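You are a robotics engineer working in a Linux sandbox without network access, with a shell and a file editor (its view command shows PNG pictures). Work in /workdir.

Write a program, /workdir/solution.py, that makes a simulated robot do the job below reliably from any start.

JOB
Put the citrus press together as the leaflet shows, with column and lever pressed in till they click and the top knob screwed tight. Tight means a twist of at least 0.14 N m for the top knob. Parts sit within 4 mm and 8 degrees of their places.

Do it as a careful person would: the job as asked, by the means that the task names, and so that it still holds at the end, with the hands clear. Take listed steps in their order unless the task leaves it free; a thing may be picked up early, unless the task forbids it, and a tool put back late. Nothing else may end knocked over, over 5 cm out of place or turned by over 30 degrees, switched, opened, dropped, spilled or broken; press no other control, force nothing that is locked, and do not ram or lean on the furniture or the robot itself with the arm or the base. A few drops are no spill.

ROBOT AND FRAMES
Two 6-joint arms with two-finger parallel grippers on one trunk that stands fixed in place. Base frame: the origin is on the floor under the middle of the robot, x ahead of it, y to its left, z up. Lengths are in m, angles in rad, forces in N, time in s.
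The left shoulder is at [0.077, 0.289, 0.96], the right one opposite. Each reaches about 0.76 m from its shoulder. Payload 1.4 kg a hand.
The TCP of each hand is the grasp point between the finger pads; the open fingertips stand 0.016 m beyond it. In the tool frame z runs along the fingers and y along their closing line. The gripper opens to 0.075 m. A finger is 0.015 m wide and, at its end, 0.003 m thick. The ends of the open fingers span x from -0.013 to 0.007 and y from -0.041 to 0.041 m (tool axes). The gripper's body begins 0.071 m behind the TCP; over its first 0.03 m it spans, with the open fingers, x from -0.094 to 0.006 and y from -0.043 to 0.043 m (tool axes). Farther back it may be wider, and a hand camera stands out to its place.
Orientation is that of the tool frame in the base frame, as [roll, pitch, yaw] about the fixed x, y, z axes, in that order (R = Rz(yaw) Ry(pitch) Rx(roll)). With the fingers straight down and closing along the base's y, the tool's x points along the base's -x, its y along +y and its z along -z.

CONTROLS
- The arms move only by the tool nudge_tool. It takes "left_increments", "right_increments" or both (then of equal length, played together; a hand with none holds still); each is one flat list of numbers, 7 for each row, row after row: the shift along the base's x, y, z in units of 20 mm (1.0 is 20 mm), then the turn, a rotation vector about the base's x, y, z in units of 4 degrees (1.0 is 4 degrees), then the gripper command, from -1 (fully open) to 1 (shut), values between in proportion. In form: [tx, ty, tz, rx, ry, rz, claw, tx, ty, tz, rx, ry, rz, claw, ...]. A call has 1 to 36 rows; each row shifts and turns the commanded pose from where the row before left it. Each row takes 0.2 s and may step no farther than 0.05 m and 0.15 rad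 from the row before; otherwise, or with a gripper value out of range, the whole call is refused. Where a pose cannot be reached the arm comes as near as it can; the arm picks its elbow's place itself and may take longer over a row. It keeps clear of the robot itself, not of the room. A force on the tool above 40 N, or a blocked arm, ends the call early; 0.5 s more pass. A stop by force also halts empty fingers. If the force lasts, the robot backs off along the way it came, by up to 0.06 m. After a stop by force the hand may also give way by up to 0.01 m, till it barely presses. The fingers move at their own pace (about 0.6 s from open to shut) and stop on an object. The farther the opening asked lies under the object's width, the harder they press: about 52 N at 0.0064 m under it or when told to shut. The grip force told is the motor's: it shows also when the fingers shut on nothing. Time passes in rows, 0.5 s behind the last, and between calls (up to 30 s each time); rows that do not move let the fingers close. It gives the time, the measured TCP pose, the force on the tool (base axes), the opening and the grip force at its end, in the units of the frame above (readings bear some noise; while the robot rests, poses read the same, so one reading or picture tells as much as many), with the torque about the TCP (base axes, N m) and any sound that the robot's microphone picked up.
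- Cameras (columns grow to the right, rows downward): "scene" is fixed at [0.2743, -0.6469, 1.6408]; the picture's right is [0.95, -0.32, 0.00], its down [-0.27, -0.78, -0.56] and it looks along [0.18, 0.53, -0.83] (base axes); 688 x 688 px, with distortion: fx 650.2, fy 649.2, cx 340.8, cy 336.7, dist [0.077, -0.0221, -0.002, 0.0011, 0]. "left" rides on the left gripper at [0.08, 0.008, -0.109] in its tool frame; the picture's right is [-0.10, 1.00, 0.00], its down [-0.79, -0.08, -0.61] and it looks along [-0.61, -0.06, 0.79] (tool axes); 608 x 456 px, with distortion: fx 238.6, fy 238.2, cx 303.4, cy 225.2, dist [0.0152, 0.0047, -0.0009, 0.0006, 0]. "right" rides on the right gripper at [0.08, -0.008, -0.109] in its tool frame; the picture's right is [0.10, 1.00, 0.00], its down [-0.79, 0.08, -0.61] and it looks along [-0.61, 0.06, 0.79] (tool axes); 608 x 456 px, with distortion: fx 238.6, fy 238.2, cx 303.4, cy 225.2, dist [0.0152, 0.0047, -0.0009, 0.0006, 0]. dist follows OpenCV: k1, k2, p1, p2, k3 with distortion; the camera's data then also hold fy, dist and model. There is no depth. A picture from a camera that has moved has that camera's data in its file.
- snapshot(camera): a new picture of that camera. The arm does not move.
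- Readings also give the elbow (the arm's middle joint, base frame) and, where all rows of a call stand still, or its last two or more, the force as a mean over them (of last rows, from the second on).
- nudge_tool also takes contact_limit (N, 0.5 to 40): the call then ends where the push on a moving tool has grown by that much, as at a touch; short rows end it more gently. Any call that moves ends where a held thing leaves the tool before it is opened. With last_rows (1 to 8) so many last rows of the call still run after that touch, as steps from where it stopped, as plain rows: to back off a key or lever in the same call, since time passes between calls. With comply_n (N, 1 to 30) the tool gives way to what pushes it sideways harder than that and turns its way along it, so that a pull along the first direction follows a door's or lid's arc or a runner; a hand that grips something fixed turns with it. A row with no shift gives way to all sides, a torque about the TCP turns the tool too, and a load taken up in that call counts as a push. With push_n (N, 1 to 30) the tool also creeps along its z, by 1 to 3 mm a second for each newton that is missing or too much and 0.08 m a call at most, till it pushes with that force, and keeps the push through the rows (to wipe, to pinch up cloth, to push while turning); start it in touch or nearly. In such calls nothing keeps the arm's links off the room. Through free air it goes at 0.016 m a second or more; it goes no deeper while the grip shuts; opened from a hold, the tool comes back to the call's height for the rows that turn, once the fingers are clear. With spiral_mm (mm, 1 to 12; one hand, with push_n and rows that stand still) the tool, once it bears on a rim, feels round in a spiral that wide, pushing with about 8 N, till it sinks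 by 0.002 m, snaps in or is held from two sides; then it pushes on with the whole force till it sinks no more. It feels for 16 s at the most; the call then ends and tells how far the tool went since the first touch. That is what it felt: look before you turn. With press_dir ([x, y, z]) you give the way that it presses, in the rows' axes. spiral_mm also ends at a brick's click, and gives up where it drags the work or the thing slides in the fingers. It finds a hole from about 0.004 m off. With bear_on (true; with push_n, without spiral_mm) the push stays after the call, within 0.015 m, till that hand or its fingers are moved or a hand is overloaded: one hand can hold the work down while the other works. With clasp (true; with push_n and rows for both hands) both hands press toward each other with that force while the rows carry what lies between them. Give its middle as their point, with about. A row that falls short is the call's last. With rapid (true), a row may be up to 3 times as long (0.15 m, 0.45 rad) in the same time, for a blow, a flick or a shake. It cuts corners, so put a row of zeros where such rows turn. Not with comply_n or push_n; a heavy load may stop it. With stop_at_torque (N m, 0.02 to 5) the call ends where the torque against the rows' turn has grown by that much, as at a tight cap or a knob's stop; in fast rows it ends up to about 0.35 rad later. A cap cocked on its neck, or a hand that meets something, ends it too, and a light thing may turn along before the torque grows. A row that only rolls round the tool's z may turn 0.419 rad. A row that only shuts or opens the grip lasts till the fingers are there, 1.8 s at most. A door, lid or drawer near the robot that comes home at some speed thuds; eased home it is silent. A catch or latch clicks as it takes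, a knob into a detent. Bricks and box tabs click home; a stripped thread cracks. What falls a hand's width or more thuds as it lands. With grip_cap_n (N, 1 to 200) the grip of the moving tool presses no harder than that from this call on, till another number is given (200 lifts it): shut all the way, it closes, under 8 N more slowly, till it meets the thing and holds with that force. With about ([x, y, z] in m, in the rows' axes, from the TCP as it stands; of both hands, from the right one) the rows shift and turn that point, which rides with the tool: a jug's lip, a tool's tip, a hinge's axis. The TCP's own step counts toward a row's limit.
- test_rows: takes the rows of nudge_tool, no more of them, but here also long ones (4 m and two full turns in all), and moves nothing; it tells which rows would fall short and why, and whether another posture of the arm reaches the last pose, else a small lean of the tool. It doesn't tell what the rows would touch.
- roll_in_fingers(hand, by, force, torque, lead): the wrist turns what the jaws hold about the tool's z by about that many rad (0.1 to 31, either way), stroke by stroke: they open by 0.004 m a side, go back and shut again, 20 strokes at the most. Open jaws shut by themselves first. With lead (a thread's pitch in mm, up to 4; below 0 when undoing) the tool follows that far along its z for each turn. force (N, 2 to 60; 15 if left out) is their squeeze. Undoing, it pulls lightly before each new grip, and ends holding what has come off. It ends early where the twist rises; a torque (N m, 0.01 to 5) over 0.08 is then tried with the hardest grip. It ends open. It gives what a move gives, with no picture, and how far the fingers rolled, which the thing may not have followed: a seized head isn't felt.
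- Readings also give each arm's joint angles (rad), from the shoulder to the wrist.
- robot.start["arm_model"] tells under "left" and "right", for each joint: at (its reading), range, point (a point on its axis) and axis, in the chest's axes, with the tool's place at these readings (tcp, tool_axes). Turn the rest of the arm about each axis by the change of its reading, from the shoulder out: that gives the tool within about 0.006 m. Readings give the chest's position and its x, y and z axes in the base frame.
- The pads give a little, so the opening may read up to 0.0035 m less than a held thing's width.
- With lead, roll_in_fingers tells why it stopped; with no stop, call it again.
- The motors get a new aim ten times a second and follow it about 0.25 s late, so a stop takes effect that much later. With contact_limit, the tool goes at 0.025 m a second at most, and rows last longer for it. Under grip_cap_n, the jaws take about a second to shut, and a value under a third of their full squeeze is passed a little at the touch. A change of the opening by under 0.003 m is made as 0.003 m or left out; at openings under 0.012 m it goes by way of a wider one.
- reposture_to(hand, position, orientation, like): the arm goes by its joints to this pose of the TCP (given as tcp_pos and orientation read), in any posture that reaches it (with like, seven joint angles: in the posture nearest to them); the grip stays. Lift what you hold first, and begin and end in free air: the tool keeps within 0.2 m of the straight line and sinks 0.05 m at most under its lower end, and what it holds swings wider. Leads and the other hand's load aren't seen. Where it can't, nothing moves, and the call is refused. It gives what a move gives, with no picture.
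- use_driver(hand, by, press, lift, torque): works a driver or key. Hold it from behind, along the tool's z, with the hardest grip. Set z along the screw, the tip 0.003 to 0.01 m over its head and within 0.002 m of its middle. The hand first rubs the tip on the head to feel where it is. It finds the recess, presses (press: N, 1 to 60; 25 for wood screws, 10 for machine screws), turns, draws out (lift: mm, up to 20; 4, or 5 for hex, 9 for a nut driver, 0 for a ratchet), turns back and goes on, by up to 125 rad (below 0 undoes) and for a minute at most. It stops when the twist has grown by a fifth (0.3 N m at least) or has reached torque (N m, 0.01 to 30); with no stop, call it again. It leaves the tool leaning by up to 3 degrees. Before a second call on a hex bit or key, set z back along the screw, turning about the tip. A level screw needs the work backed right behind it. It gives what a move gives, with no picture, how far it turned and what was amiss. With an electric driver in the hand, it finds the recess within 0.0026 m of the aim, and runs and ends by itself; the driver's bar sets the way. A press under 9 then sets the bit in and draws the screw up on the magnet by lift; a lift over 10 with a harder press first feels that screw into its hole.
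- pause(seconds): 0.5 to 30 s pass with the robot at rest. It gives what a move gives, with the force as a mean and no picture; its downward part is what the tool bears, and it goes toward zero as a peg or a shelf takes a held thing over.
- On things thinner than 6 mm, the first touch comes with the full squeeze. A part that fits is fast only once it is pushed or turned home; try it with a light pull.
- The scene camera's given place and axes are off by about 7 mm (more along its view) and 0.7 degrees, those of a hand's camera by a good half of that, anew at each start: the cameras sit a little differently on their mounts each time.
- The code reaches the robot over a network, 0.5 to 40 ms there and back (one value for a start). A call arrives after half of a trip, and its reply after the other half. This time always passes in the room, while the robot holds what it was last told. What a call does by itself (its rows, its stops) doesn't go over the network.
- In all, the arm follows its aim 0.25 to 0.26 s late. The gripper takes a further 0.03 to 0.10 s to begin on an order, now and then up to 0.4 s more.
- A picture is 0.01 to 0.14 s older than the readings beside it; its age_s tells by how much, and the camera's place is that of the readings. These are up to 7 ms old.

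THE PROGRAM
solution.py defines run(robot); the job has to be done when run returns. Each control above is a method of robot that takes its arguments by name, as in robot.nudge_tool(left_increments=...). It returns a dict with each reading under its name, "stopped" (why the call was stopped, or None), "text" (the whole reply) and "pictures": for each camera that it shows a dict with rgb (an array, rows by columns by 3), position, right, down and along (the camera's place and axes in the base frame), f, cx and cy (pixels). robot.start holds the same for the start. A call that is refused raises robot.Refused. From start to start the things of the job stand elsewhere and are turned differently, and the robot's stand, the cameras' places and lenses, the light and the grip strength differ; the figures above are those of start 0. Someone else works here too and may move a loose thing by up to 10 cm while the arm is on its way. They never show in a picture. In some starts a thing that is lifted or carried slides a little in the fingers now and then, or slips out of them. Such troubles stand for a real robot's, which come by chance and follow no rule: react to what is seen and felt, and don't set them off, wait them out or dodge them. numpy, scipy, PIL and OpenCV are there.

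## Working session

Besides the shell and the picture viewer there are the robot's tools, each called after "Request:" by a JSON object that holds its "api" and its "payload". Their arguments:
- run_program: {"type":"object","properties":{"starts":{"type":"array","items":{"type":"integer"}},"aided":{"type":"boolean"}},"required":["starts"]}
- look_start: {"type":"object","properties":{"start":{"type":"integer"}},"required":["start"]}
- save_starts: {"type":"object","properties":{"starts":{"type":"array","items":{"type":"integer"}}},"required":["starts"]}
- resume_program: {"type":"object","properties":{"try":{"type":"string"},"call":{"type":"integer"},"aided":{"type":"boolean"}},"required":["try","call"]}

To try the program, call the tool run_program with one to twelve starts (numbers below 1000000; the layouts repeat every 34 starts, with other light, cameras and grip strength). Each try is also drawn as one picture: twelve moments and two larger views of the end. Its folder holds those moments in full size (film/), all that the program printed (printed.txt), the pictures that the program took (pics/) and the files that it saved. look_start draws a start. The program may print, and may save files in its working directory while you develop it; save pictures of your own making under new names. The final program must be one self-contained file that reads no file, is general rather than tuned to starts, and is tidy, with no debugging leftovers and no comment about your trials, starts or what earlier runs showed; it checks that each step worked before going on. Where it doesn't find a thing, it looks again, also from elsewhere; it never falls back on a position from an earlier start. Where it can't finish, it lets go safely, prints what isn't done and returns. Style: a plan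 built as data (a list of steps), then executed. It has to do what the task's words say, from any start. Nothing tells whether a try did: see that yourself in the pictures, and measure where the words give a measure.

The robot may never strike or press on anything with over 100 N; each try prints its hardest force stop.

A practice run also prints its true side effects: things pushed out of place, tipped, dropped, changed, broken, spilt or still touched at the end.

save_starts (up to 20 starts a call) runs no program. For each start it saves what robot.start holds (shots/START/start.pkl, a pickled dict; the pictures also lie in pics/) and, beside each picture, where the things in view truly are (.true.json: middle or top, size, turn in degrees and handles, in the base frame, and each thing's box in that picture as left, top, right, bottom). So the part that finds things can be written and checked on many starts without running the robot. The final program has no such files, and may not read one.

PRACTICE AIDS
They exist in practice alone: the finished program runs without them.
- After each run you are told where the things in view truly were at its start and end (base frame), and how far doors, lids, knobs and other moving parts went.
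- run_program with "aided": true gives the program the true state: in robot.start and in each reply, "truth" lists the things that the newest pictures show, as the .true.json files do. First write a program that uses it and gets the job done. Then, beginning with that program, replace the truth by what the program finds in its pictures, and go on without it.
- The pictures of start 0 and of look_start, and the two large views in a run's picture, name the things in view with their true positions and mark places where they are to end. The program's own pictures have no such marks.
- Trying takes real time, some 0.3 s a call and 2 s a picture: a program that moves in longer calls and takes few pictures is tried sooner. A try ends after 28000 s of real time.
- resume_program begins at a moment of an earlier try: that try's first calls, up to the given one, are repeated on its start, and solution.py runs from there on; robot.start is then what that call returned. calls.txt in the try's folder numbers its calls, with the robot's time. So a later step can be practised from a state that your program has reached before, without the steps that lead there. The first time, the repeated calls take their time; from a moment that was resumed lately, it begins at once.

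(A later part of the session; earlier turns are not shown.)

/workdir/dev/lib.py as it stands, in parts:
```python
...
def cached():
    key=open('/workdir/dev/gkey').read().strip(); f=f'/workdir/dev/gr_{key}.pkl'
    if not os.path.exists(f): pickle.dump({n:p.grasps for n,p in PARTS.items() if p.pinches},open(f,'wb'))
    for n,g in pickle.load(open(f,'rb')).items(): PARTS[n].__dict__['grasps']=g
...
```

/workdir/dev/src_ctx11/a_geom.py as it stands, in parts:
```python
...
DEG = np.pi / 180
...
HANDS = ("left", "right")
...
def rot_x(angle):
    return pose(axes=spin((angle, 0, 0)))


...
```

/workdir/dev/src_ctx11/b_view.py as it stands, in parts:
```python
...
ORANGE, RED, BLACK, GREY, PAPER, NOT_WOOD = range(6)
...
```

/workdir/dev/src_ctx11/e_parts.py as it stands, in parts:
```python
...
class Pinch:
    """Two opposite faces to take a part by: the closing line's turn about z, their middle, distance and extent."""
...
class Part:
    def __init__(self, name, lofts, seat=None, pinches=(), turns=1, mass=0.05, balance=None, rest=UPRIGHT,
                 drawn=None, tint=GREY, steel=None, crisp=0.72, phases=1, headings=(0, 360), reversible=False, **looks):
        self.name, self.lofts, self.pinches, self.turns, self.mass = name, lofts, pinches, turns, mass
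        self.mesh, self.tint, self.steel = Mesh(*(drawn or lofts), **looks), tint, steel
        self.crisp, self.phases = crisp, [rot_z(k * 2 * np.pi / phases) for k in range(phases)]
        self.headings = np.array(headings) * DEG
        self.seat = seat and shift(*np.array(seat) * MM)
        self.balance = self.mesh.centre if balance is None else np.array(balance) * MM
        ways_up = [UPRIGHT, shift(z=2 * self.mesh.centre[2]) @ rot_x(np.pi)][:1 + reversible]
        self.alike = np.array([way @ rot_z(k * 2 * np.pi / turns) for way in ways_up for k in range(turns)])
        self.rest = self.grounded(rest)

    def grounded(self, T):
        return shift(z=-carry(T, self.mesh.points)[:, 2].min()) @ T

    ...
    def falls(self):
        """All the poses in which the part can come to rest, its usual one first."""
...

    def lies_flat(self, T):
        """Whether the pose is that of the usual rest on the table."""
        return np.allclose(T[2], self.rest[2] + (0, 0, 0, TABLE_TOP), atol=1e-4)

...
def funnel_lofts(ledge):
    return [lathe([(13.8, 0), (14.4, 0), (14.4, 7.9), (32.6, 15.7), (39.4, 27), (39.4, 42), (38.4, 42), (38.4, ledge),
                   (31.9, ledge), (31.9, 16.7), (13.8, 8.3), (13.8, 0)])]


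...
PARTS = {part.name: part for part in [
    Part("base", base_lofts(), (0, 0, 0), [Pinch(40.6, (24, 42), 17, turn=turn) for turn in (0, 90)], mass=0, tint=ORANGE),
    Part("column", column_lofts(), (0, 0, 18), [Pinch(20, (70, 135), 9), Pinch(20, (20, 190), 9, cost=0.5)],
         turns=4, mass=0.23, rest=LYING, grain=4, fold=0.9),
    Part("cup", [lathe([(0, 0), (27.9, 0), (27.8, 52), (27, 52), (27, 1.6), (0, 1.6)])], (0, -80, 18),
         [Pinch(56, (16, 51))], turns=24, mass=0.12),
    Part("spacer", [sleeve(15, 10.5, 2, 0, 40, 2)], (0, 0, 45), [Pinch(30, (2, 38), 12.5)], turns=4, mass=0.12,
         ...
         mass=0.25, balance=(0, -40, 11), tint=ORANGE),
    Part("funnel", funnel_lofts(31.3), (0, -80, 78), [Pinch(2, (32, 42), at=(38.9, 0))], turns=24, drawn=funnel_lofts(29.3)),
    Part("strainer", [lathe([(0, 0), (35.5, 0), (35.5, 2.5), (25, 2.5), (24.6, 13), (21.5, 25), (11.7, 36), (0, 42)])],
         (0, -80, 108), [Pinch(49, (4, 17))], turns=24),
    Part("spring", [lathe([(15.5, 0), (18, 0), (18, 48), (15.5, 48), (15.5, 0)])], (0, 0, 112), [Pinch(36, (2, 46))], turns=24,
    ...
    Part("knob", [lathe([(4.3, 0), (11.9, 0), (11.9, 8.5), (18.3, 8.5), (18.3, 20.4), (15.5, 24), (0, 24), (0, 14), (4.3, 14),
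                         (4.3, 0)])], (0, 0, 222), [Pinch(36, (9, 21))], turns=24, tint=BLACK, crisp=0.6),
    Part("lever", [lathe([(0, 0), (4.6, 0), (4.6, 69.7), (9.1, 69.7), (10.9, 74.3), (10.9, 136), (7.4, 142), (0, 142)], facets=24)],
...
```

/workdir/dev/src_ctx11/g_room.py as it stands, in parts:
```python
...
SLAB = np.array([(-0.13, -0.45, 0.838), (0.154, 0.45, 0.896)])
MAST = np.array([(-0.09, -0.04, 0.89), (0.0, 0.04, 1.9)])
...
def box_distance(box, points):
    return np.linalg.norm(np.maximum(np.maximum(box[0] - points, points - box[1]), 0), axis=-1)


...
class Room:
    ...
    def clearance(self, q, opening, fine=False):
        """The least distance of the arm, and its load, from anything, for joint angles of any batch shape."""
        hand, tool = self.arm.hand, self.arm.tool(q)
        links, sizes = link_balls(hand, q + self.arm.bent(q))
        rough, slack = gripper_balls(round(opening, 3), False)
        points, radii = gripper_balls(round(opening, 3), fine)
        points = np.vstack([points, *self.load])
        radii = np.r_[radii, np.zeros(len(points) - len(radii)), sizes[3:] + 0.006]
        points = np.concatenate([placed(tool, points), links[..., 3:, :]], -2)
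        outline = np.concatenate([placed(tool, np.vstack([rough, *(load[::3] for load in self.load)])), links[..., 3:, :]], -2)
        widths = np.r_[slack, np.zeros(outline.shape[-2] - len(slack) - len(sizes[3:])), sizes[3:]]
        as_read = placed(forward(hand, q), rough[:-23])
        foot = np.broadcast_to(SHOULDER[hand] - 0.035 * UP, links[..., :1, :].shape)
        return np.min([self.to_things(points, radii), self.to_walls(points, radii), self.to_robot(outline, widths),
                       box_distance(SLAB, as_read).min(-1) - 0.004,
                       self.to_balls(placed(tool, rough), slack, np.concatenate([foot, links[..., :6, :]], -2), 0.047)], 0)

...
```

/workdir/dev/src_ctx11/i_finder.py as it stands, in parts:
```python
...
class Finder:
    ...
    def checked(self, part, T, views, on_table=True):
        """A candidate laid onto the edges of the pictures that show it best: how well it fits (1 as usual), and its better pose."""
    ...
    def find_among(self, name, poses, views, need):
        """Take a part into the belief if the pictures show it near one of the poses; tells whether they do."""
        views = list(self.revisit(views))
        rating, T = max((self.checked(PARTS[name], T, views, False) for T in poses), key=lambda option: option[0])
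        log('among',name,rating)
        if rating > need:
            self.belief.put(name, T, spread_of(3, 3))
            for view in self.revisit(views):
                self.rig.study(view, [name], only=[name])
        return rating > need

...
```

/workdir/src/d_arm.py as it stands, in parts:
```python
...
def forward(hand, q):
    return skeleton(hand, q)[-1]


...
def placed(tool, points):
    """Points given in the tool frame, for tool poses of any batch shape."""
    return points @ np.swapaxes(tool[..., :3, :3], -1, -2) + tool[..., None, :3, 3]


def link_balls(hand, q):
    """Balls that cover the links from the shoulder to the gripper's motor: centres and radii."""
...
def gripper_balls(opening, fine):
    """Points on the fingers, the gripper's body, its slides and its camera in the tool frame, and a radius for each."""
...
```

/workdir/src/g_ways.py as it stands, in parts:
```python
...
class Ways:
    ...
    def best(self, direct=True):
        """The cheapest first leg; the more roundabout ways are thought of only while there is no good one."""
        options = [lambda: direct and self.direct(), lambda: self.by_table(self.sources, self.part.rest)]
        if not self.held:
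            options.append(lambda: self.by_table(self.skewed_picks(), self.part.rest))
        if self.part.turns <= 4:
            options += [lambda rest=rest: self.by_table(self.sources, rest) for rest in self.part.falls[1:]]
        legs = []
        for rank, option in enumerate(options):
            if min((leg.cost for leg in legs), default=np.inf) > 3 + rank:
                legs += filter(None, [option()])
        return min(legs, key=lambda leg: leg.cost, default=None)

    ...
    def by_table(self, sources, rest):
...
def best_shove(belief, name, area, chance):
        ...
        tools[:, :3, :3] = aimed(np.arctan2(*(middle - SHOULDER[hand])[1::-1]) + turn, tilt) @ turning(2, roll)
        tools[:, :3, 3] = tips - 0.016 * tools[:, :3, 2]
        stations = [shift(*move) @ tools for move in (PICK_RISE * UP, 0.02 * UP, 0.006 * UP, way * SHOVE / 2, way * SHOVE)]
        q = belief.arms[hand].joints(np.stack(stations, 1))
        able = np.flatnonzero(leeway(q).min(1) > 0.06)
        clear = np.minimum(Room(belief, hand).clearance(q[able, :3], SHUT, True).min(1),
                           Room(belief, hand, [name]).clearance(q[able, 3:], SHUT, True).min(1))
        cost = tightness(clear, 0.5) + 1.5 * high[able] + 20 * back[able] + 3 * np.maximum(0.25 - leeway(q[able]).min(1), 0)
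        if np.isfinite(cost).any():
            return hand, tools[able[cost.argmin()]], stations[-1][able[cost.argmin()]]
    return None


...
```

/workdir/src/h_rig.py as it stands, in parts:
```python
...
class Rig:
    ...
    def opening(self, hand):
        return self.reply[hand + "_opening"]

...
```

Request:
{"api": "run_program", "payload": {"starts": [540,547,553,561]}}

```text
start 540: the program ran to its end; ended at 2848 s after 1177 calls; force stops 0; side effects: none; picture: runs/054_start540/film.png
truly, at the start (base frame, m): press base middle [0.455, -0.196, 0.762], turned -166.0 degrees; juice cup middle [0.291, -0.458, 0.766], turned 100.0 degrees; square spacer middle [0.372, 0.263, 0.76], turned -65.0 degrees; ring arm middle [0.289, -0.075, 0.753], turned -10.0 degrees; juice funnel middle [0.262, -0.223, 0.761], turned 105.0 degrees; strainer cone middle [0.288, -0.349, 0.76], turned 2.0 degrees; return spring middle [0.399, 0.164, 0.764], turned 93.0 degrees; press head middle [0.395, -0.45, 0.762], turned -1.0 degrees; rubber buffer middle [0.452, 0.054, 0.748], turned -63.0 degrees; square column middle [0.263, 0.141, 0.75], turned 76.0 degrees; top knob middle [0.532, -0.034, 0.752], turned 150.0 degrees; press lever middle [0.521, -0.401, 0.751], turned -157.0 degrees
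truly, at the end (base frame, m): press base middle [0.455, -0.196, 0.762], turned -166.0 degrees; juice cup middle [0.449, -0.173, 0.784], turned 151.0 degrees; square spacer middle [0.469, -0.25, 0.805], turned 103.0 degrees; ring arm middle [0.458, -0.2, 0.837], turned -167.0 degrees; juice funnel middle [0.45, -0.172, 0.837], turned 122.0 degrees; strainer cone middle [0.45, -0.172, 0.866], turned 126.0 degrees; return spring middle [0.469, -0.25, 0.876], turned 63.0 degrees; press head middle [0.451, -0.206, 0.922], turned -167.0 degrees; rubber buffer middle [0.469, -0.25, 0.954], turned -77.0 degrees; square column middle [0.469, -0.249, 0.866], turned -77.0 degrees; top knob middle [0.469, -0.249, 0.974], turned 136.0 degrees; press lever middle [0.431, -0.257, 0.983], turned 36.0 degrees
column: dropped for practice
cup: dropped for practice
spacer: the spacer slipped out of the fingers
ring arm: the ring arm slipped out of the fingers
funnel: dropped for practice
strainer: dropped for practice
strainer: no grasp brings the strainer to its seat
spring: the spring slipped out of the fingers
head: the head slipped out of the fingers
buffer: dropped for practice
knob: the knob slipped out of the fingers
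lever: the lever slipped out of the fingers

start 547: the program ran to its end; ended at 5293 s after 1991 calls; force stops 0; side effects: none; picture: runs/054_start547/film.png
truly, at the start (base frame, m): press base middle [0.432, -0.039, 0.762], turned -79.0 degrees; juice cup middle [0.432, -0.217, 0.766], turned 128.0 degrees; square spacer middle [0.46, 0.1, 0.76], turned -71.0 degrees; ring arm middle [0.384, 0.249, 0.753], turned 176.0 degrees; juice funnel middle [0.257, -0.044, 0.761], turned 10.0 degrees; strainer cone middle [0.542, -0.185, 0.76], turned 159.0 degrees; return spring middle [0.619, 0.085, 0.764], turned 47.0 degrees; press head middle [0.413, -0.349, 0.762], turned 12.0 degrees; rubber buffer middle [0.537, 0.166, 0.748], turned -112.0 degrees; square column middle [0.272, 0.222, 0.75], turned 104.0 degrees; top knob middle [0.249, -0.24, 0.752], turned 52.0 degrees; press lever middle [0.539, -0.325, 0.751], turned -166.0 degrees
truly, at the end (base frame, m): press base middle [0.432, -0.039, 0.762], turned -79.0 degrees; juice cup middle [0.407, -0.043, 0.784], turned 163.0 degrees; square spacer middle [0.486, -0.028, 0.805], turned 101.0 degrees; ring arm middle [0.436, -0.038, 0.837], turned -79.0 degrees; juice funnel middle [0.407, -0.042, 0.837], turned 156.0 degrees; strainer cone middle [0.407, -0.042, 0.866], turned 170.0 degrees; return spring middle [0.486, -0.028, 0.876], turned -174.0 degrees; press head middle [0.441, -0.044, 0.922], turned -79.0 degrees; rubber buffer middle [0.485, -0.028, 0.954], turned 100.0 degrees; square column middle [0.486, -0.028, 0.866], turned -79.0 degrees; top knob middle [0.426, -0.183, 0.752], turned 161.0 degrees; press lever middle [0.539, -0.325, 0.751], turned -166.0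 degrees
column: the column slipped out of the fingers
column: the column is not on its seat
cup: the cup slipped out of the fingers
spacer: dropped for practice
ring arm: the ring arm slipped out of the fingers
funnel: stopped in row 2 (left hand): the held thing left the tool; the commanded pose is now the measured one
strainer: the strainer slipped out of the fingers
spring: dropped for practice
head: stopped in row 4 (right hand): the held thing left the tool; the commanded pose is now the measured one
buffer: the buffer is not where it was
buffer: dropped for practice
knob: the knob slipped out of the fingers
knob: row 35 (row 35: the arm would meet the robot's body; short by 0.004 m and 0.0 rad)
knob: row 33 (row 33: the arm would meet the robot's body; short by 0.009 m and 0.017 rad)
knob: row 32 (row 32: the arm would meet the robot's body; short by 0.011 m and 0.017 rad)
knob: row 34 (row 34: the arm would meet the robot's body; short by 0.007 m and 0.017 rad)
knob: row 34 (row 34: the arm would meet the robot's body; short by 0.006 m and 0.017 rad)
knob: no grasp brings the knob to its seat
knob: no grasp brings the knob to its seat
knob: no grasp brings the knob to its seat
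knob: no grasp brings the knob to its seat
knob: no grasp brings the knob to its seat
knob: no grasp brings the knob to its seat
Stopped: the knob gives too much trouble. Not mounted: knob, lever.

start 553: the program ran to its end; ended at 1083 s after 406 calls; force stops 0; side effects: none; picture: runs/054_start553/film.png
truly, at the start (base frame, m): press base middle [0.463, -0.044, 0.762], turned -85.0 degrees; juice cup middle [0.636, -0.177, 0.766], turned 80.0 degrees; square spacer middle [0.541, 0.116, 0.76], turned 25.0 degrees; ring arm middle [0.528, 0.293, 0.753], turned -113.0 degrees; juice funnel middle [0.379, -0.179, 0.761], turned -98.0 degrees; strainer cone middle [0.371, -0.295, 0.76], turned -177.0 degrees; return spring middle [0.645, 0.035, 0.764], turned -156.0 degrees; press head middle [0.486, -0.334, 0.762], turned 0.0 degrees; rubber buffer middle [0.707, 0.266, 0.748], turned 99.0 degrees; square column middle [0.351, 0.224, 0.75], turned 75.0 degrees; top knob middle [0.539, -0.183, 0.752], turned -144.0 degrees; press lever middle [0.561, -0.328, 0.751], turned 177.0 degrees
truly, at the end (base frame, m): press base middle [0.463, -0.045, 0.762], turned -85.0 degrees; juice cup middle [0.736, -0.339, 0.768], turned 76.0 degrees; square spacer middle [0.541, 0.116, 0.76], turned 25.0 degrees; ring arm middle [0.528, 0.293, 0.753], turned -113.0 degrees; juice funnel middle [0.379, -0.179, 0.761], turned -98.0 degrees; strainer cone middle [0.371, -0.295, 0.76], turned -177.0 degrees; return spring middle [0.645, 0.035, 0.764], turned -156.0 degrees; press head middle [0.486, -0.334, 0.762], turned 0.0 degrees; rubber buffer middle [0.707, 0.267, 0.748], turned 98.0 degrees; square column middle [0.518, -0.04, 0.866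], turned 4.0 degrees; top knob middle [0.539, -0.183, 0.752], turned -144.0 degrees; press lever middle [0.561, -0.328, 0.751], turned 177.0 degrees
buffer: the buffer slipped out of the fingers
column: the column slipped out of the fingers
cup: dropped for practice
cup: not found: cup
cup: the cup is not where it was
cup: no way to get at the cup
cup: no way to get at the cup
cup: no way to get at the cup
cup: no way to get at the cup
cup: no way to get at the cup
cup: no way to get at the cup
cup: no way to get at the cup
cup: no way to get at the cup
cup: no way to get at the cup
Stopped: the cup gives too much trouble. Not mounted: cup, spacer, ring arm, funnel, strainer, spring, head, buffer, knob, lever.

start 561: the program ran to its end; ended at 1823 s after 905 calls; force stops 0; side effects: none; picture: runs/054_start561/film.png
truly, at the start (base frame, m): press base middle [0.367, -0.203, 0.762], turned 27.0 degrees; juice cup middle [0.449, -0.372, 0.766], turned -67.0 degrees; square spacer middle [0.204, -0.215, 0.76], turned -161.0 degrees; ring arm middle [0.337, 0.127, 0.753], turned -167.0 degrees; juice funnel middle [0.333, -0.408, 0.761], turned -159.0 degrees; strainer cone middle [0.215, -0.45, 0.76], turned 13.0 degrees; return spring middle [0.457, 0.01, 0.764], turned -97.0 degrees; press head middle [0.359, -0.58, 0.762], turned 90.0 degrees; rubber buffer middle [0.34, -0.011, 0.748], turned -96.0 degrees; square column middle [0.213, 0.068, 0.75], turned 77.0 degrees; top knob middle [0.528, -0.196, 0.752], turned 104.0 degrees; press lever middle [0.471, -0.496, 0.751], turned 169.0 degrees
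truly, at the end (base frame, m): press base middle [0.367, -0.203, 0.762], turned 27.0 degrees; juice cup middle [0.379, -0.226, 0.784], turned -45.0 degrees; square spacer middle [0.342, -0.154, 0.805], turned -63.0 degrees; ring arm middle [0.365, -0.2, 0.837], turned 27.0 degrees; juice funnel middle [0.378, -0.226, 0.837], turned -151.0 degrees; strainer cone middle [0.378, -0.226, 0.866], turned 40.0 degrees; return spring middle [0.342, -0.154, 0.876], turned 177.0 degrees; press head middle [0.37, -0.192, 0.922], turned 27.0 degrees; rubber buffer middle [0.342, -0.155, 0.953], turned -63.0 degrees; square column middle [0.342, -0.154, 0.866], turned -63.0 degrees; top knob middle [0.342, -0.155, 0.974], turned 87.0 degrees; press lever middle [0.377, -0.138, 0.983], turned 0.0 degrees; mint bottle middle [0.44, 0.555, 0.81], turned -55.0 degrees
column: the column slipped out of the fingers
column: the column jams
column: row 2 (row 2: the arm would meet the robot's body; short by 0.011 m and 0.0 rad)
column: row 2 (row 2: the arm would meet the robot's body; short by 0.01 m and 0.0 rad)
column: row 27 (row 27: the arm would meet the robot's body; short by 0.003 m and 0.0 rad)
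spacer: the spacer slipped out of the fingers
ring arm: the ring arm slipped out of the fingers
funnel: dropped for practice
strainer: the strainer slipped out of the fingers
spring: the spring slipped out of the fingers
head: the head slipped out of the fingers
buffer: dropped for practice
knob: the knob slipped out of the fingers
lever: the lever slipped out of the fingers
```

```bash
cd /workdir; for r in 540 547 553 561; do echo == $r; grep -E "DROPPED|admit|among [a-z ]+ [01]" runs/054_start$r/log.txt | awk '$1>100' | tr -s ' ' | sed 's/cpu.*//; s/opening.*//' | cut -c1-90 | awk '{k=$2" "$3; c[k]++; if (c[k]<=2) print}' | paste -sd'|' | fold -w 4000; done
```

```text
== 540
 119.9 DROPPED column from [341.6 30.7 850.6] | 143.4 admit column [396.5 9.3 750. ] up [1. 0. 0.] | 264.7 DROPPED cup from [ 367.8 -538.6 870.5] | 297.8 admit cup [ 406.9 -549.5 766. ] up [0. 0. 1.] | 364.8 DROPPED spacer from [369.7 266.9 799.6] | 391.1 admit spacer [365.8 323.2 755. ] up [1. 0. 0.] | 460.4 DROPPED ring arm from [277.3 -77.4 798.7] | 484.8 admit ring arm [280.5 -73.3 753.5] up [0. 0. 1.] | 570.4 DROPPED funnel from [ 280.1 -211.4 818.8] | 599.6 admit funnel [ 278.9 -209.4 761. ] up [0. 0. 1.] | 674.3 DROPPED strainer from [ 355.8 -356.1 871.9] | 700.3 admit strainer [ 339.7 -337.3 758.9] up [-0.2 0.8 -0.6] | 763.6 admit strainer [ 334.8 -291.1 759.8] up [ 0.5 0.6 -0.6] |1252.7 admit spring [398.6 160. 763.8] up [0. 0. 1.] |1984.1 DROPPED spring from [396.4 164.5 794.9] |2008.5 admit spring [360.1 140.7 757.5] up [-0.9 0.3 -0. ] |2108.6 DROPPED head from [ 391. -449.1 806.7] |2140.2 admit head [ 396.1 -454. 762.5] up [0. 0. 1.] |2249.3 DROPPED buffer from [495.9 -3.3 893.4] |2281.3 admit buffer [550.7 28.7 748. ] up [0. 0. 1.] |2352.4 admit knob [527.2 -33.7 752. ] up [0. 0. 1.]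 |2375.3 DROPPED knob from [526.2 -36.2 782.2] |2404.9 admit knob [525.2 -36.5 752. ] up [0. 0. 1.] |2753.2 DROPPED lever from [ 516.1 -401.7 793.2] |2784.9 admit lever [ 513.1 -396.3 750.9] up [1. 0. 0.] 
== 547
 112.0 DROPPED column from [280.9 225.8 793.4] | 137.0 admit column [275.4 224.9 750. ] up [1. 0. 0.] | 220.2 among column 0.7863768315476843| 267.5 DROPPED cup from [ 437.4 -211.8 810.5] | 294.2 admit cup [ 440.8 -212.8 766. ] up [0. 0. 1.] | 358.7 DROPPED spacer from [486.3 121.7 872.1] | 390.9 admit spacer [514.1 252.4 755. ] up [1. 0. 0.] | 456.8 DROPPED ring arm from [384.6 253. 797.6] | 483.4 admit ring arm [386.2 254.7 753.5] up [0. 0. 1.] | 580.7 admit funnel [290.6 -66.1 765.3] up [-0.5 -0.4 0.8] | 656.3 DROPPED strainer from [ 549.1 -179.8 791. ] | 685.9 admit strainer [ 549.4 -178.4 761. ] up [0. 0. 1.] | 750.1 DROPPED spring from [623.6 94.7 815.4] | 787.8 admit spring [594.5 120.2 757.5] up [ 0.6 -0.8 -0. ] | 878.4 DROPPED head from [ 420.6 -344.4 794.1] | 922.6 admit head [ 442.5 -337.6 762.5] up [0. 0. 1.] |1012.3 admit buffer [616.7 194.7 748. ] up [0. 0. 1.] |1033.0 DROPPED buffer from [617.5 147.9 830.1] |1064.0 admit buffer [622.2 120.9 748. ] up [0. 0. 1.] |1118.9 DROPPED knob from [ 259.7 -235.5 795. ] |1196.6 admit knob [ 203.3 -262.5 752. ] up [-0. 0. -1.] |1291.7 admit knob [ 203.1 -262.5 752. ] up [-0. 0. -1.] 
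== 553
 100.3 admit spring [640.9 41.9 763.8] up [0. 0. 1.] | 168.4 DROPPED buffer from [696.6 274. 779.6] | 197.9 admit buffer [696.9 272.7 748. ] up [0. 0. 1.] | 252.7 DROPPED column from [343.1 224.9 793.7] | 280.1 admit column [343.4 226.6 750. ] up [1. 0. 0.] | 395.4 DROPPED cup from [ 599.5 -295.6 983.3] | 593.8 among cup 0.8066775663763642| 626.3 among cup 0.7825735144791756
== 561
 118.1 DROPPED column from [208.9 63.1 782.5] | 141.7 admit column [205.2 64.9 750. ] up [1. 0. 0.] | 274.2 admit column [249.9 -61.6 750. ] up [1. 0. 0.] | 574.0 DROPPED spacer from [ 198.1 -217.5 807.6] | 601.2 admit spacer [ 167.4 -227.8 755. ] up [1. 0. 0.] | 721.3 DROPPED ring arm from [331. 125.5 787.7] | 749.8 admit ring arm [335.8 128.2 753.5] up [0. 0. 1.] | 849.1 DROPPED funnel from [ 348.9 -399.7 822.4] | 881.6 admit funnel [ 359.4 -399.6 761. ] up [0. 0. 1.] | 951.7 DROPPED strainer from [ 208.4 -454.9 805.2] | 978.2 admit strainer [ 210. -456.7 761. ] up [0. 0. 1.] |1040.0 DROPPED spring from [450.3 6.9 796.1] |1077.8 admit spring [420.9 19.8 757.5] up [-0.6 -0.8 -0. ] |1170.8 DROPPED head from [ 352.8 -585.5 796.3] |1183.8 admit head [ 353.3 -586.9 762.5] up [0. 0. 1.] |1263.1 DROPPED buffer from [343.3 -20.9 803.2] |1290.3 admit buffer [342.3 -21.8 748. ] up [0. 0. 1.] |1358.9 DROPPED knob from [ 523.6 -201.1 794.9] |1389.1 admit knob [ 522.9 -201.1 752. ] up [0. 0. 1.] |1726.8 DROPPED lever from [ 466.1 -500.5 782.2] |1741.0 admit lever [ 463.9 -494.4 750.9] up [1. 0. 0.] 
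```

```bash
cd /workdir; W=0 dev/lg 054_start547 "===== knob" 400 | grep -vE "search done|settle|by_table" | cut -c1-160 | head -34; echo; W=0 dev/lg 054_start553 "DROPPED cup" 400 | grep -vE "search done|settle" | cut -c1-160 | head -20
```

```text
1101.1 ===== knob
1101.1 best knob left skew 0 cost 1.0 final True w 36 at [ 0. -8. 27.] pick (-76, 50) place (-49, 50) [492.7 -23.5] calls 0
1118.9 DROPPED knob from [ 259.7 -235.5 795. ] opening 0.0
1118.9 SNAG the knob slipped out of the fingers
1196.6 admit knob [ 203.3 -262.5 752. ] up [-0. 0. -1.] calls 0
1196.6 SHOVE left
1231.8 REPLY 667 {'left hand out of reach, approached as far as the arm can': "row 1 (row 1: the arm would meet the robot's body; short by 0.004 m and 0.017 rad
1291.7 admit knob [ 203.1 -262.5 752. ] up [-0. 0. -1.] calls 0
1291.7 SHOVE left
1323.5 REPLY 703 {'left hand out of reach, approached as far as the arm can': "row 35 (row 35: the arm would meet the robot's body; short by 0.004 m and 0.0 rad
1332.3 SNAG row 35 (row 35: the arm would meet the robot's body; short by 0.004 m and 0.0 rad)
1398.1 admit knob [ 201.4 -259.6 752. ] up [-0. 0. -1.] calls 0
1398.1 SHOVE left
1421.5 REPLY 740 {'left hand out of reach, approached as far as the arm can': "row 33 (row 33: the arm would meet the robot's body; short by 0.009 m and 0.017 r
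1429.6 SNAG row 33 (row 33: the arm would meet the robot's body; short by 0.009 m and 0.017 rad)
1506.1 admit knob [ 205.3 -262.1 752. ] up [-0. 0. -1.] calls 0
1506.1 SHOVE left
1527.9 REPLY 779 {'left hand out of reach, approached as far as the arm can': "row 32 (row 32: the arm would meet the robot's body; short by 0.011 m and 0.017 r
1535.8 SNAG row 32 (row 32: the arm would meet the robot's body; short by 0.011 m and 0.017 rad)
1604.6 admit knob [ 202.9 -262.1 752. ] up [-0. 0. -1.] calls 0
1604.6 SHOVE left
1631.2 REPLY 816 {'left hand out of reach, approached as far as the arm can': "row 34 (row 34: the arm would meet the robot's body; short by 0.007 m and 0.017 r
1639.5 SNAG row 34 (row 34: the arm would meet the robot's body; short by 0.007 m and 0.017 rad)
1667.8 admit knob [ 202.7 -261.7 752. ] up [-0. 0. -1.] calls 0
1667.8 SHOVE left
1690.0 REPLY 833 {'left hand out of reach, approached as far as the arm can': "row 34 (row 34: the arm would meet the robot's body; short by 0.006 m and 0.017 r
1698.4 SNAG row 34 (row 34: the arm would meet the robot's body; short by 0.006 m and 0.017 rad)
1766.5 admit knob [ 202. -261.5 752. ] up [-0. 0. -1.] calls 0
1766.5 SHOVE left
1830.0 admit knob [ 255.9 -265.3 752. ] up [-0. 0. -1.] calls 0
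1830.0 SHOVE right
1885.1 admit knob [ 298.6 -249.1 752. ] up [-0. 0. -1.] calls 0
1885.1 SHOVE right
1943.7 admit knob [ 330.1 -216.1 752. ] up [-0. 0. -1.] calls 0

 395.4 DROPPED cup from [ 599.5 -295.6 983.3] opening 0.0
 395.4 SNAG dropped for practice
 564.6 SNAG not found: cup
 593.8 among cup 0.8066775663763642
 593.8 find_among cup True calls 0
 593.8 best cup right skew 0 cost 0.8 final True w 56 at [-0. 2. 54.] pick (64, 43) place (21, 30) [434.5 -43.4] calls 0
 605.2 SNAG the cup is not where it was
 626.3 among cup 0.7825735144791756
 626.3 find_among cup True calls 0
 626.3 SHOVE None
 626.3 SNAG no way to get at the cup
 677.3 among cup 0.8012766651872298
 677.3 find_among cup True calls 0
 677.3 SHOVE None
 677.3 SNAG no way to get at the cup
 731.1 among cup 0.8298428669902141
 731.1 find_among cup True calls 0
 731.1 SHOVE None
 731.1 SNAG no way to get at the cup
 785.0 among cup 0.79585068362587
```

```bash
cd /workdir; grep -E "robot's body|row [0-9]+ \(" runs/054_start5{47,61}/moves.txt | tr -s ' ' | cut -c17-150 | head -12; ls runs/054_start553/pics | sed -n '38,90p' | grep png | paste -sd' '; grep -E "look" runs/054_start553/log.txt | awk '$1>380 && $1<640' | cut -c1-150
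```

```text
7/moves.txt:317 318 l 2 [-0.923 0.195 2.33 -0.239 -0.061 0.056] dq [ 6.7 -5.2 -0.9 -4.6 -5.7 -2.9] F [ 2.5 -2.9 -0.9 0.1 0.1 -0. ] op 
7/moves.txt:491 492 r 37 [-0.1 0.58 1.688 0.99 0.416 -1.894] dq [1132.8 245.4 -497.8 -273.1 -318.3 1765.4] F [ 0.1 0.4 -0.6 -0. -0. 0.
7/moves.txt:667 668 l 1 [-1.186 1.059 1.33 -0.048 -0.648 -0.265] dq [ -9.3 27. -14.9 11. -5.9 13.8] F [ 1.3 -0.8 -0.2 0. -0. 0. ] op 0
7/moves.txt:703 704 l 36 [-1.182 0.952 1.321 0.069 -0.644 -0.258] dq [ -5.9 23. -18.2 8.4 -12.9 8.2] F [ 3.9 -6.4 -1.7 0.1 0. -0.1] op
7/moves.txt:740 741 l 35 [-1.147 1.204 0.802 0.551 -0.926 0.097] dq [-23.9 36.9 -21.4 -7.4 -20.2 6.1] F [ 4.1 -8.1 -0.8 0. 0. -0. ] op
7/moves.txt:779 780 l 34 [-1.162 1.255 0.647 0.728 -0.85 0.143] dq [-26.2 31.4 -19.5 -11.5 -17.1 3.5] F [ 2.2 -4. 0.2 0. 0.1 -0. ] op 
7/moves.txt:816 817 l 35 [-1.166 0.953 1.378 -0.075 -0.703 -0.303] dq [-10.5 17.1 15.2 -20.4 -8.2 2.2] F [-2.4 2.6 -1.9 -0. -0. 0.1] o
7/moves.txt:833 834 l 35 [-1.166 0.942 1.406 -0.092 -0.698 -0.311] dq [-10.2 24. -10.5 -5.9 -12.6 2.3] F [-0.3 -1.6 -0.2 0. 0. -0. ] o
1/moves.txt:115 116 l 3 [-1.239 0.949 1.187 1.153 0.191 0.741] dq [ -5.8 28.6 39.7 -67.8 7.2 2.7] F [ 0.5 0. 0.1 -0. -0. 0. ] op 37.7 
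1/moves.txt:140 140 l 3 [-1.243 0.931 1.225 1.117 0.199 0.745] dq [ -5.7 48.1 -2.4 -32.1 1.8 -7.5] F [ 0.6 -0.4 1.9 0.1 0. 0. ] op 37.
1/moves.txt:162 163 l 28 [-1.241 0.925 1.199 1.15 0.198 0.734] dq [ -5.9 16. -12.3 3.4 2.8 10.7] F [-0.2 1.9 -0.6 -0. 0. -0. ] op 37.7
1/moves.txt:815 816 r 32 [0.385 0.262 1.504 1.46 0.116 0.934] dq [ -31.1 -153.5 177. -102.2 -93.1 995.7] F [-2.6 -0.1 -1.3 0. -0. 0. ]
043_left.png 047_right.png 050_right.png 054_right.png 056_right.png 060_left.png 063_left.png 067_right.png 069_right.png 071_scene.png 077_left.png 079_left.png 094_scene.png 096_right.png 100_left.png 103_left.png 107_left.png 110_left.png 115_left.png 118_left.png 127_left.png 130_scene.png 133_left.png 137_left.png 151_scene.png 153_right.png 157_left.png
 386.3  look 203 right lea:0.83/0.8 bas:0.63/0.2 cup:0.66/1.3 spr!:0.30/0.5 buf:0.70/0.4
 593.8  look 294 scene lea:0.86/0.5 bas:0.77/0.2 hea:0.65/0.1 fun:0.75/0.1 str:0.86/0.1 col:0.49/0.3 lev:0.67/0.1 spr:0.39/0.1 spa:0.68/0.1 cup:0.69/1
 605.2  look 297 right lea:0.71/1.8 bas:0.66/1.6 cup!:0.24/4.5 col:0.39/0.2 spr!:0.27/0.3 spa:0.79/0.2 rin:0.65/0.2 buf:0.68/0.1
 626.3  look 309 scene lea:0.87/0.4 bas:0.74/0.2 hea:0.65/0.2 fun:0.75/0.1 str:0.86/0.1 col:0.46/0.3 lev:0.67/0.1 cup:0.66/0.6 spr:0.40/0.1 kno:0.64/0
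```

```bash
cd /workdir; python - <<'E'
import cv2,glob,numpy as np
a=cv2.imread('runs/054_start553/o/0294_scene.jpg')[560:1160,600:1376]; b=cv2.imread('runs/054_start553/o/0297_right.jpg')
b=cv2.resize(b,None,fx=0.65,fy=0.65); b=np.pad(b,((0,600-b.shape[0]),(0,0),(0,0)))
cv2.imwrite('v/a.png',np.hstack([a,b]))
E
ls runs/054_start553/film; sed -n '203,296p' runs/054_start553/calls.txt | grep snapshot | awk '{print $1":"$2}' | paste -sd' '
```

```text
00_0s.png
01_73s.png
02_139s.png
03_235s.png
04_314s.png
05_456s.png
06_579s.png
07_663s.png
08_770s.png
09_874s.png
10_982s.png
11_1083s.png
203:386.3 211:401.5 213:408.0 217:421.7 219:423.6 221:432.6 223:435.6 225:437.6 228:443.8 230:446.1 233:453.8 235:455.8 237:460.2 239:463.2 241:475.3 243:477.7 246:485.2 249:490.6 251:493.5 254:500.5 257:508.5 259:511.9 261:514.2 263:527.0 265:530.1 267:532.3 270:540.5 272:542.6 275:551.4 278:559.0 280:561.8 282:564.6 286:579.1 288:583.8 291:592.4 293:593.9 294:595.7
```

View /workdir/v/a.png

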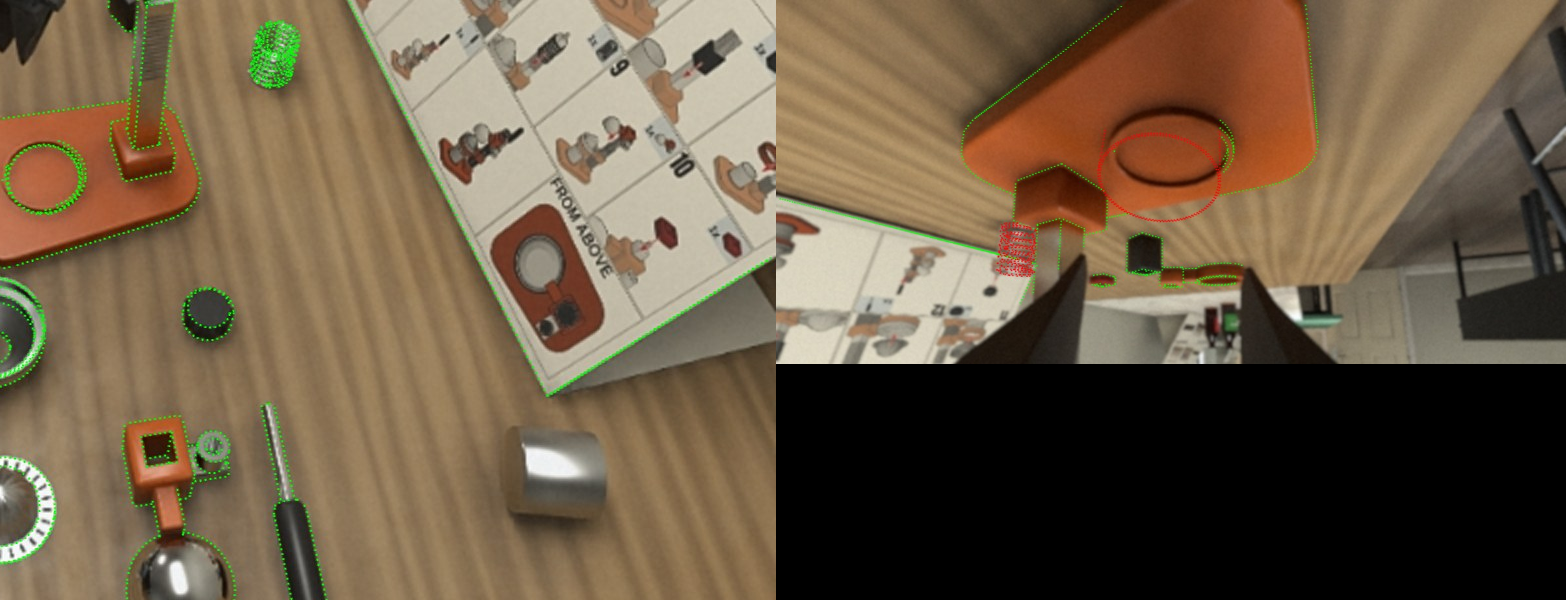

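```bash
cd /workdir/dev; cat > t45.py <<'E'
from lib import *
import re
cached()
for n,p in PARTS.items():
    if p.turns>4: print(n,[round(np.arccos(np.clip(T[2,2],-1,1))/DEG) for T in p.falls])
def parts(hand,q,op):
    tool=forward(hand,q); links,sizes=link_balls(hand,q); rough,slack=gripper_balls(round(op,3),False); P=placed(tool,rough)
    d=box_distance(SLAB,P); dl=box_distance(SLAB,links)-sizes; dm=box_distance(MAST,links)-sizes
    return np.array([d[:-23].min(),(d-slack)[-23:].min(),dl[3:14].min(),dl[14:18].min(),dl[18:].min(),dm.min()])*1e3, rough[d[:-23].argmin()]*1e3
ok=[]
for f in sorted(glob.glob('/workdir/runs/0[45]*/moves.txt')):
    for l in open(f):
        try: q=np.array(l.split('[')[1].split(']')[0].split(),float); op=float(l.split(' op ')[1].split()[0])/1e3
        except Exception: continue
        h='left' if l.split()[2]=='l' else 'right'
        if forward(h,q)[0,3]>0.33 and 'meet' not in l: continue
        d,w=parts(h,q,op)
        if 'meet' in l: print(f[14:26],h[0],'op %.0f'%(op*1e3),d,w)
        else: ok.append(d)
ok=np.array(ok); print(len(ok)); print(np.sort(ok,0)[[0,2,5,10,20,40,80]])
E
python t45.py
```

```text
cup [0, 180, 90]
funnel [0, 180, 41]
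strainer [0, 153]
spring [0, 90]
knob [0, 180, 53, 90, 128]
lever [90]
054_start547 l op 0 [  7.41  18.25  56.7   60.22  44.91 108.35] [  6. -43. -71.]
054_start547 l op 0 [  9.63  -3.    92.18  74.95  50.61 110.04] [  6. -43. -71.]
054_start547 l op 0 [ 15.62  43.33  66.34 103.48  70.02 117.14] [-5.4 -2.6 16. ]
054_start547 l op 0 [ 17.18  43.04  60.   101.71  67.25 114.06] [-5.4 -2.6 16. ]
054_start547 l op 0 [ 13.97  -2.56  84.84  77.35  54.67 113.36] [  6. -43. -71.]
054_start547 l op 0 [ 12.64  -3.    82.82  75.43  53.09 113.51] [  6. -43. -71.]
054_start561 l op 38 [ 9.09 77.4  95.89 46.55 28.23 96.66] [-94. -44. -75.]
054_start561 l op 38 [ 7.42 75.   97.81 43.88 25.88 95.6 ] [-94. -44. -75.]
054_start561 l op 38 [ 9.   79.48 98.44 51.68 29.71 96.03] [-94. -44. -75.]
4241
[[ 7.53 -3.   15.15  6.82 12.48 35.36]
 [ 7.77 -3.   15.99  7.34 12.93 38.36]
 [ 8.72  5.4  16.56 11.19 14.48 41.96]
 [10.5   8.44 29.53 15.87 20.6  61.35]
 [13.17 10.47 32.64 22.16 25.95 85.16]
 [16.4  13.67 50.14 30.39 30.97 94.89]
 [20.21 19.1  63.49 41.12 37.64 98.71]]
```

```bash
cd /workdir; W=0 dev/lg 054_start540 "DROPPED strainer" 400 | grep -vE "search done|settle|by_table| z " | sed 's/calls.*//' | cut -c1-150 | sed '/DONE strainer/q' | head -50;  W=0 dev/lg 054_start561 "admit column .205" 100 | grep -vE "search done|by_table" | sed 's/calls.*//' | cut -c1-150 | sed '/jams/q' 
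```

```text
 674.3 DROPPED strainer from [ 355.8 -356.1 871.9] opening 0.0
 674.3 SNAG dropped for practice
 700.3 admit strainer [ 339.7 -337.3 758.9] up [-0.2 0.8 -0.6] 
 700.3 SHOVE right
 763.6 admit strainer [ 334.8 -291.1 759.8] up [ 0.5 0.6 -0.6] 
 763.6 SHOVE right
 817.6 admit strainer [ 373.6 -296.7 758.9] up [ 0.7 0.4 -0.6] 
 817.6 SHOVE right
 890.2 admit strainer [ 331.9 -296.9 759.7] up [ 0.5 0.6 -0.6] 
 890.2 SHOVE right
1055.1 admit strainer [ 370.8 -306.4 761.3] up [ 0.4 0.7 -0.6] 
1055.1 SHOVE right
1127.5 admit strainer [ 329.6 -282.3 760.7] up [ 0.5 0.6 -0.6] 
1127.5 SHOVE right
1192.0 doubted spring
1192.0 admit strainer [ 306.4 -243.8 760.1] up [ 0.5 0.6 -0.6] 
1252.7 admit spring [398.6 160. 763.8] up [0. 0. 1.] 
1252.7 SHOVE right
1324.5 admit strainer [ 265. -275. 759.5] up [ 0.6 0.5 -0.6] 
1324.5 SHOVE right
1381.9 admit strainer [ 316.4 -270.7 757.9] up [ 0.4 0.7 -0.6] 
1381.9 SHOVE right
1451.4 admit strainer [ 354.2 -303.2 758.3] up [ 0.5 0.6 -0.6] 
1451.4 SHOVE right
1511.4 admit strainer [ 373.9 -270.4 759.7] up [ 0.8 -0. -0.6] 
1511.4 SNAG no grasp brings the strainer to its seat
1545.8 admit strainer [ 374. -269.7 759.5] up [-0.1 0.8 -0.6] 
1545.8 SHOVE right
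1621.4 admit strainer [ 334.3 -277.3 758.7] up [ 0.5 0.6 -0.6] 
1621.4 SHOVE right
1691.8 admit strainer [ 338.4 -315.2 759.5] up [ 0.2 0.8 -0.6] 
1691.8 SHOVE right
1752.4 admit strainer [ 313.1 -282.4 758.9] up [ 0.3 0.7 -0.6] 
1752.4 SHOVE right
1807.9 admit strainer [ 350.4 -306.7 761.4] up [ 0.4 0.7 -0.6] 
1807.9 SHOVE right
1876.6 admit strainer [ 315.9 -278.3 760.5] up [ 0.2 0.8 -0.6] 
1876.6 best strainer right skew 0 cost 6.0 final True w 49 at [ 0. -8. 18.] pick (138, -43) place (-31, 85) [ 447.4 -173.3] 
1922.4 take strainer opening 46.2 inhand [ 0.2 -0.8 -0.4 0.5 0.9 -0.2] F [ 0.7 0.2 -3.7] dz 3.6 
1922.4 best strainer right skew 0 cost 2.3 final True w 49 at [ 0.2 -8.8 17.6] pick (137, -43) place (-31, 85) [ 447.4 -173.3] 
1948.1 watch True [ 88.8 198.9 26.1] 
1957.8 DONE strainer off [-2. 0.7 -0. -0.7 -0.4 -0.2]
 141.7 admit column [205.2 64.9 750. ] up [1. 0. 0.] 
 162.8 stud [0.2 0.1] [4.9 4. ]
 162.8 best column left skew 0 cost 1.9 final True w 20 at [ -0. 17. 112.] pick (79, -35) place (-63, 55) [ 337.8 -158.8] 
 177.6 settle True [ 0.3 0. -1. -0.1 0.4 -0.1] bias [0. 0. 0. 0. 0. 0.] 
 178.8 settle True [-0.2 -0.9 -0.6 0.1 0.2 0.2] bias [0. 0. 0. 0. 0. 0.] 
 181.3 take column opening 19.7 inhand [-0. -1.8 -0.8 -0.6 0.1 0.1] F [-0.7 -0.3 -5. ] dz 7.0 
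 181.3 best column left skew 0 cost 0.0 final True w 20 at [ -0. 15.2 111.2] pick (79, -34) place (-63, 56) [ 337.8 -158.8] 
 197.5 watch True [ -89.3 -191.6 58.2] 
 200.3 settle True [ 0.1 -0.3 -0.3 0. -0.1 0.3] bias [ -1.5 1.5 2.7 -14.5 -0.4 -1.2] 
 201.3 z 26 off [ 0.7 -1.2 27.5 -0.2 -0.2 0. ] F [-0.2 -0.6 -0.9] push 0
 202.2 z 21 off [-0.4 1.1 23.5 0.3 0.3 0.1] F [-0.5 0.6 -1.3] push 2
 203.2 z 21 off [-0. 0.7 16.7 0.2 0.1 -0. ] F [ 1.3 -1.3 -0.5] push 3
 204.3 z 1 off [ 1.1 -1.5 10.6 -0.3 -0.4 0.1] F [-0.9 2.5 4.6] push 0
 205.3 z 9 off [ 1.1 -3. 11.5 -0.8 -0.4 -0. ] F [-0.5 1.5 5. ] push 5
 207.8 z 9 off [ 0.4 -3.8 11.7 -1.1 -0.6 -0.2] F [-0.2 0.2 7.4] push 7
 211.2 z 9 off [-0.1 -4.6 12.4 -1.7 -0.9 -0.3] F [-0.4 0.2 6.6] push 10
 213.1 SNAG the column jams
```

```bash
cd /workdir; python - <<'E'
def sub(f,a,b,n=1):
    s=open(f).read(); assert s.count(a)==n,(f,a,s.count(a)); open(f,'w').write(s.replace(a,b))
sub('src/e_parts.py','''headings=(0, 360), reversible=False, **looks):''','''headings=(0, 360), reversible=False, halfway=None, **looks):''')
sub('src/e_parts.py','''        self.rest = self.grounded(rest)
''','''        self.rest, self.halfway = self.grounded(rest), halfway and self.grounded(rot_x(halfway * DEG))
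''')
sub('src/e_parts.py','''    def lies_flat(self, T):''','''    def stages(self, lies):
        """Poses to lay the part in if one grasp can't turn it all the way; a round one only when it is overturned."""
        if self.halfway is not None and lies[2, 2] < self.halfway[2, 2] - 0.4:
            return [self.halfway]
        return self.falls[1:] if self.turns <= 4 else []

    def lies_flat(self, T):''')
sub('src/e_parts.py','[Pinch(56, (16, 51))], turns=24, mass=0.12)','[Pinch(56, (16, 51))], turns=24, mass=0.12, halfway=90)')
sub('src/e_parts.py','''turns=24, drawn=funnel_lofts(29.3)),''','''turns=24, drawn=funnel_lofts(29.3),
         halfway=75),''')
sub('src/e_parts.py','[Pinch(49, (4, 17))], turns=24),','[Pinch(49, (4, 17))], turns=24, halfway=45),')
sub('src/e_parts.py','turns=24, tint=BLACK, crisp=0.6),','turns=24, tint=BLACK, crisp=0.6, halfway=90),')
sub('src/g_ways.py','''        if self.part.turns <= 4:
            options += [lambda rest=rest: self.by_table(self.sources, rest) for rest in self.part.falls[1:]]
''','''        options += [lambda rest=rest: self.by_table(self.sources, rest) for rest in self.part.stages(self.lies)]
''')
sub('src/g_ways.py','''        if np.isfinite(cost).any():
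            return hand,''','''        cost += chance.uniform(0, 0.3, len(cost))
        if np.isfinite(cost).any():
            return hand,''')
sub('src/g_room.py','box_distance(SLAB, as_read).min(-1) - 0.004','box_distance(SLAB, as_read).min(-1) - 0.008')
sub('src/i_finder.py','''        rating, T = max((self.checked(PARTS[name], T, views, False) for T in poses), key=lambda option: option[0])
''','''        options, lowest = [self.checked(PARTS[name], T, views, False) for T in poses], min(T[2, 3] for T in poses)
        rating, T = max(((rating * (T[2, 3] > lowest - 0.007), T) for rating, T in options), key=lambda option: option[0])
''')
open('dev/hook.py','a').write('''
_find=Finder.find
def _fd(s,names,views,**k):
    if set(names)&s.met:
        pickle.dump(([(v.camera,v.rgb,v.focal,v.middle,v.lens,v.told,v.posture) for v in views],s.belief.__dict__|{'arms':{h:a.__dict__ for h,a in s.belief.arms.items()}},{h:s.rig.opening(h) for h in HANDS},names),open(f'find_{_N[0]}.pkl','wb'))
    return _find(s,names,views,**k)
Finder.find=_fd
''')
E
python dev/build.py hook; grep CHECKPOINT runs/054_start553/log.txt | tail -1;  grep CHECKPOINT runs/054_start547/log.txt | tail -1; grep "look" runs/054_start547/log.txt | awk '$1>1110 && $1<1300' | cut -c1-60; grep CHECKPOINT runs/054_start540/log.txt | grep funnel;  grep "look" runs/054_start540/log.txt | awk '$1>670 && $1<770' | cut -c1-60
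```

```text
2814 lines
 371.6 CHECKPOINT fit column 192
1101.1 CHECKPOINT fit buffer 615
1111.1  look 620 left lev:0.63/1.4 kno:0.53/1.5
1112.4  look 622 left kno:0.63/1.2 lev:0.75/0.8
1196.6  look 661 scene lea:0.88/0.1 rin:0.61/0.0 bas:0.66/0.
1229.9  look 665 left kno:0.52/1.1
 645.5 CHECKPOINT fit funnel 361
 700.3  look 389 scene lea:0.84/0.3 bas:0.75/0.1 hea:0.62/0.
 731.1  look 392 right hea:0.56/1.9 lea:0.91/0.2 bas:0.71/0.
```

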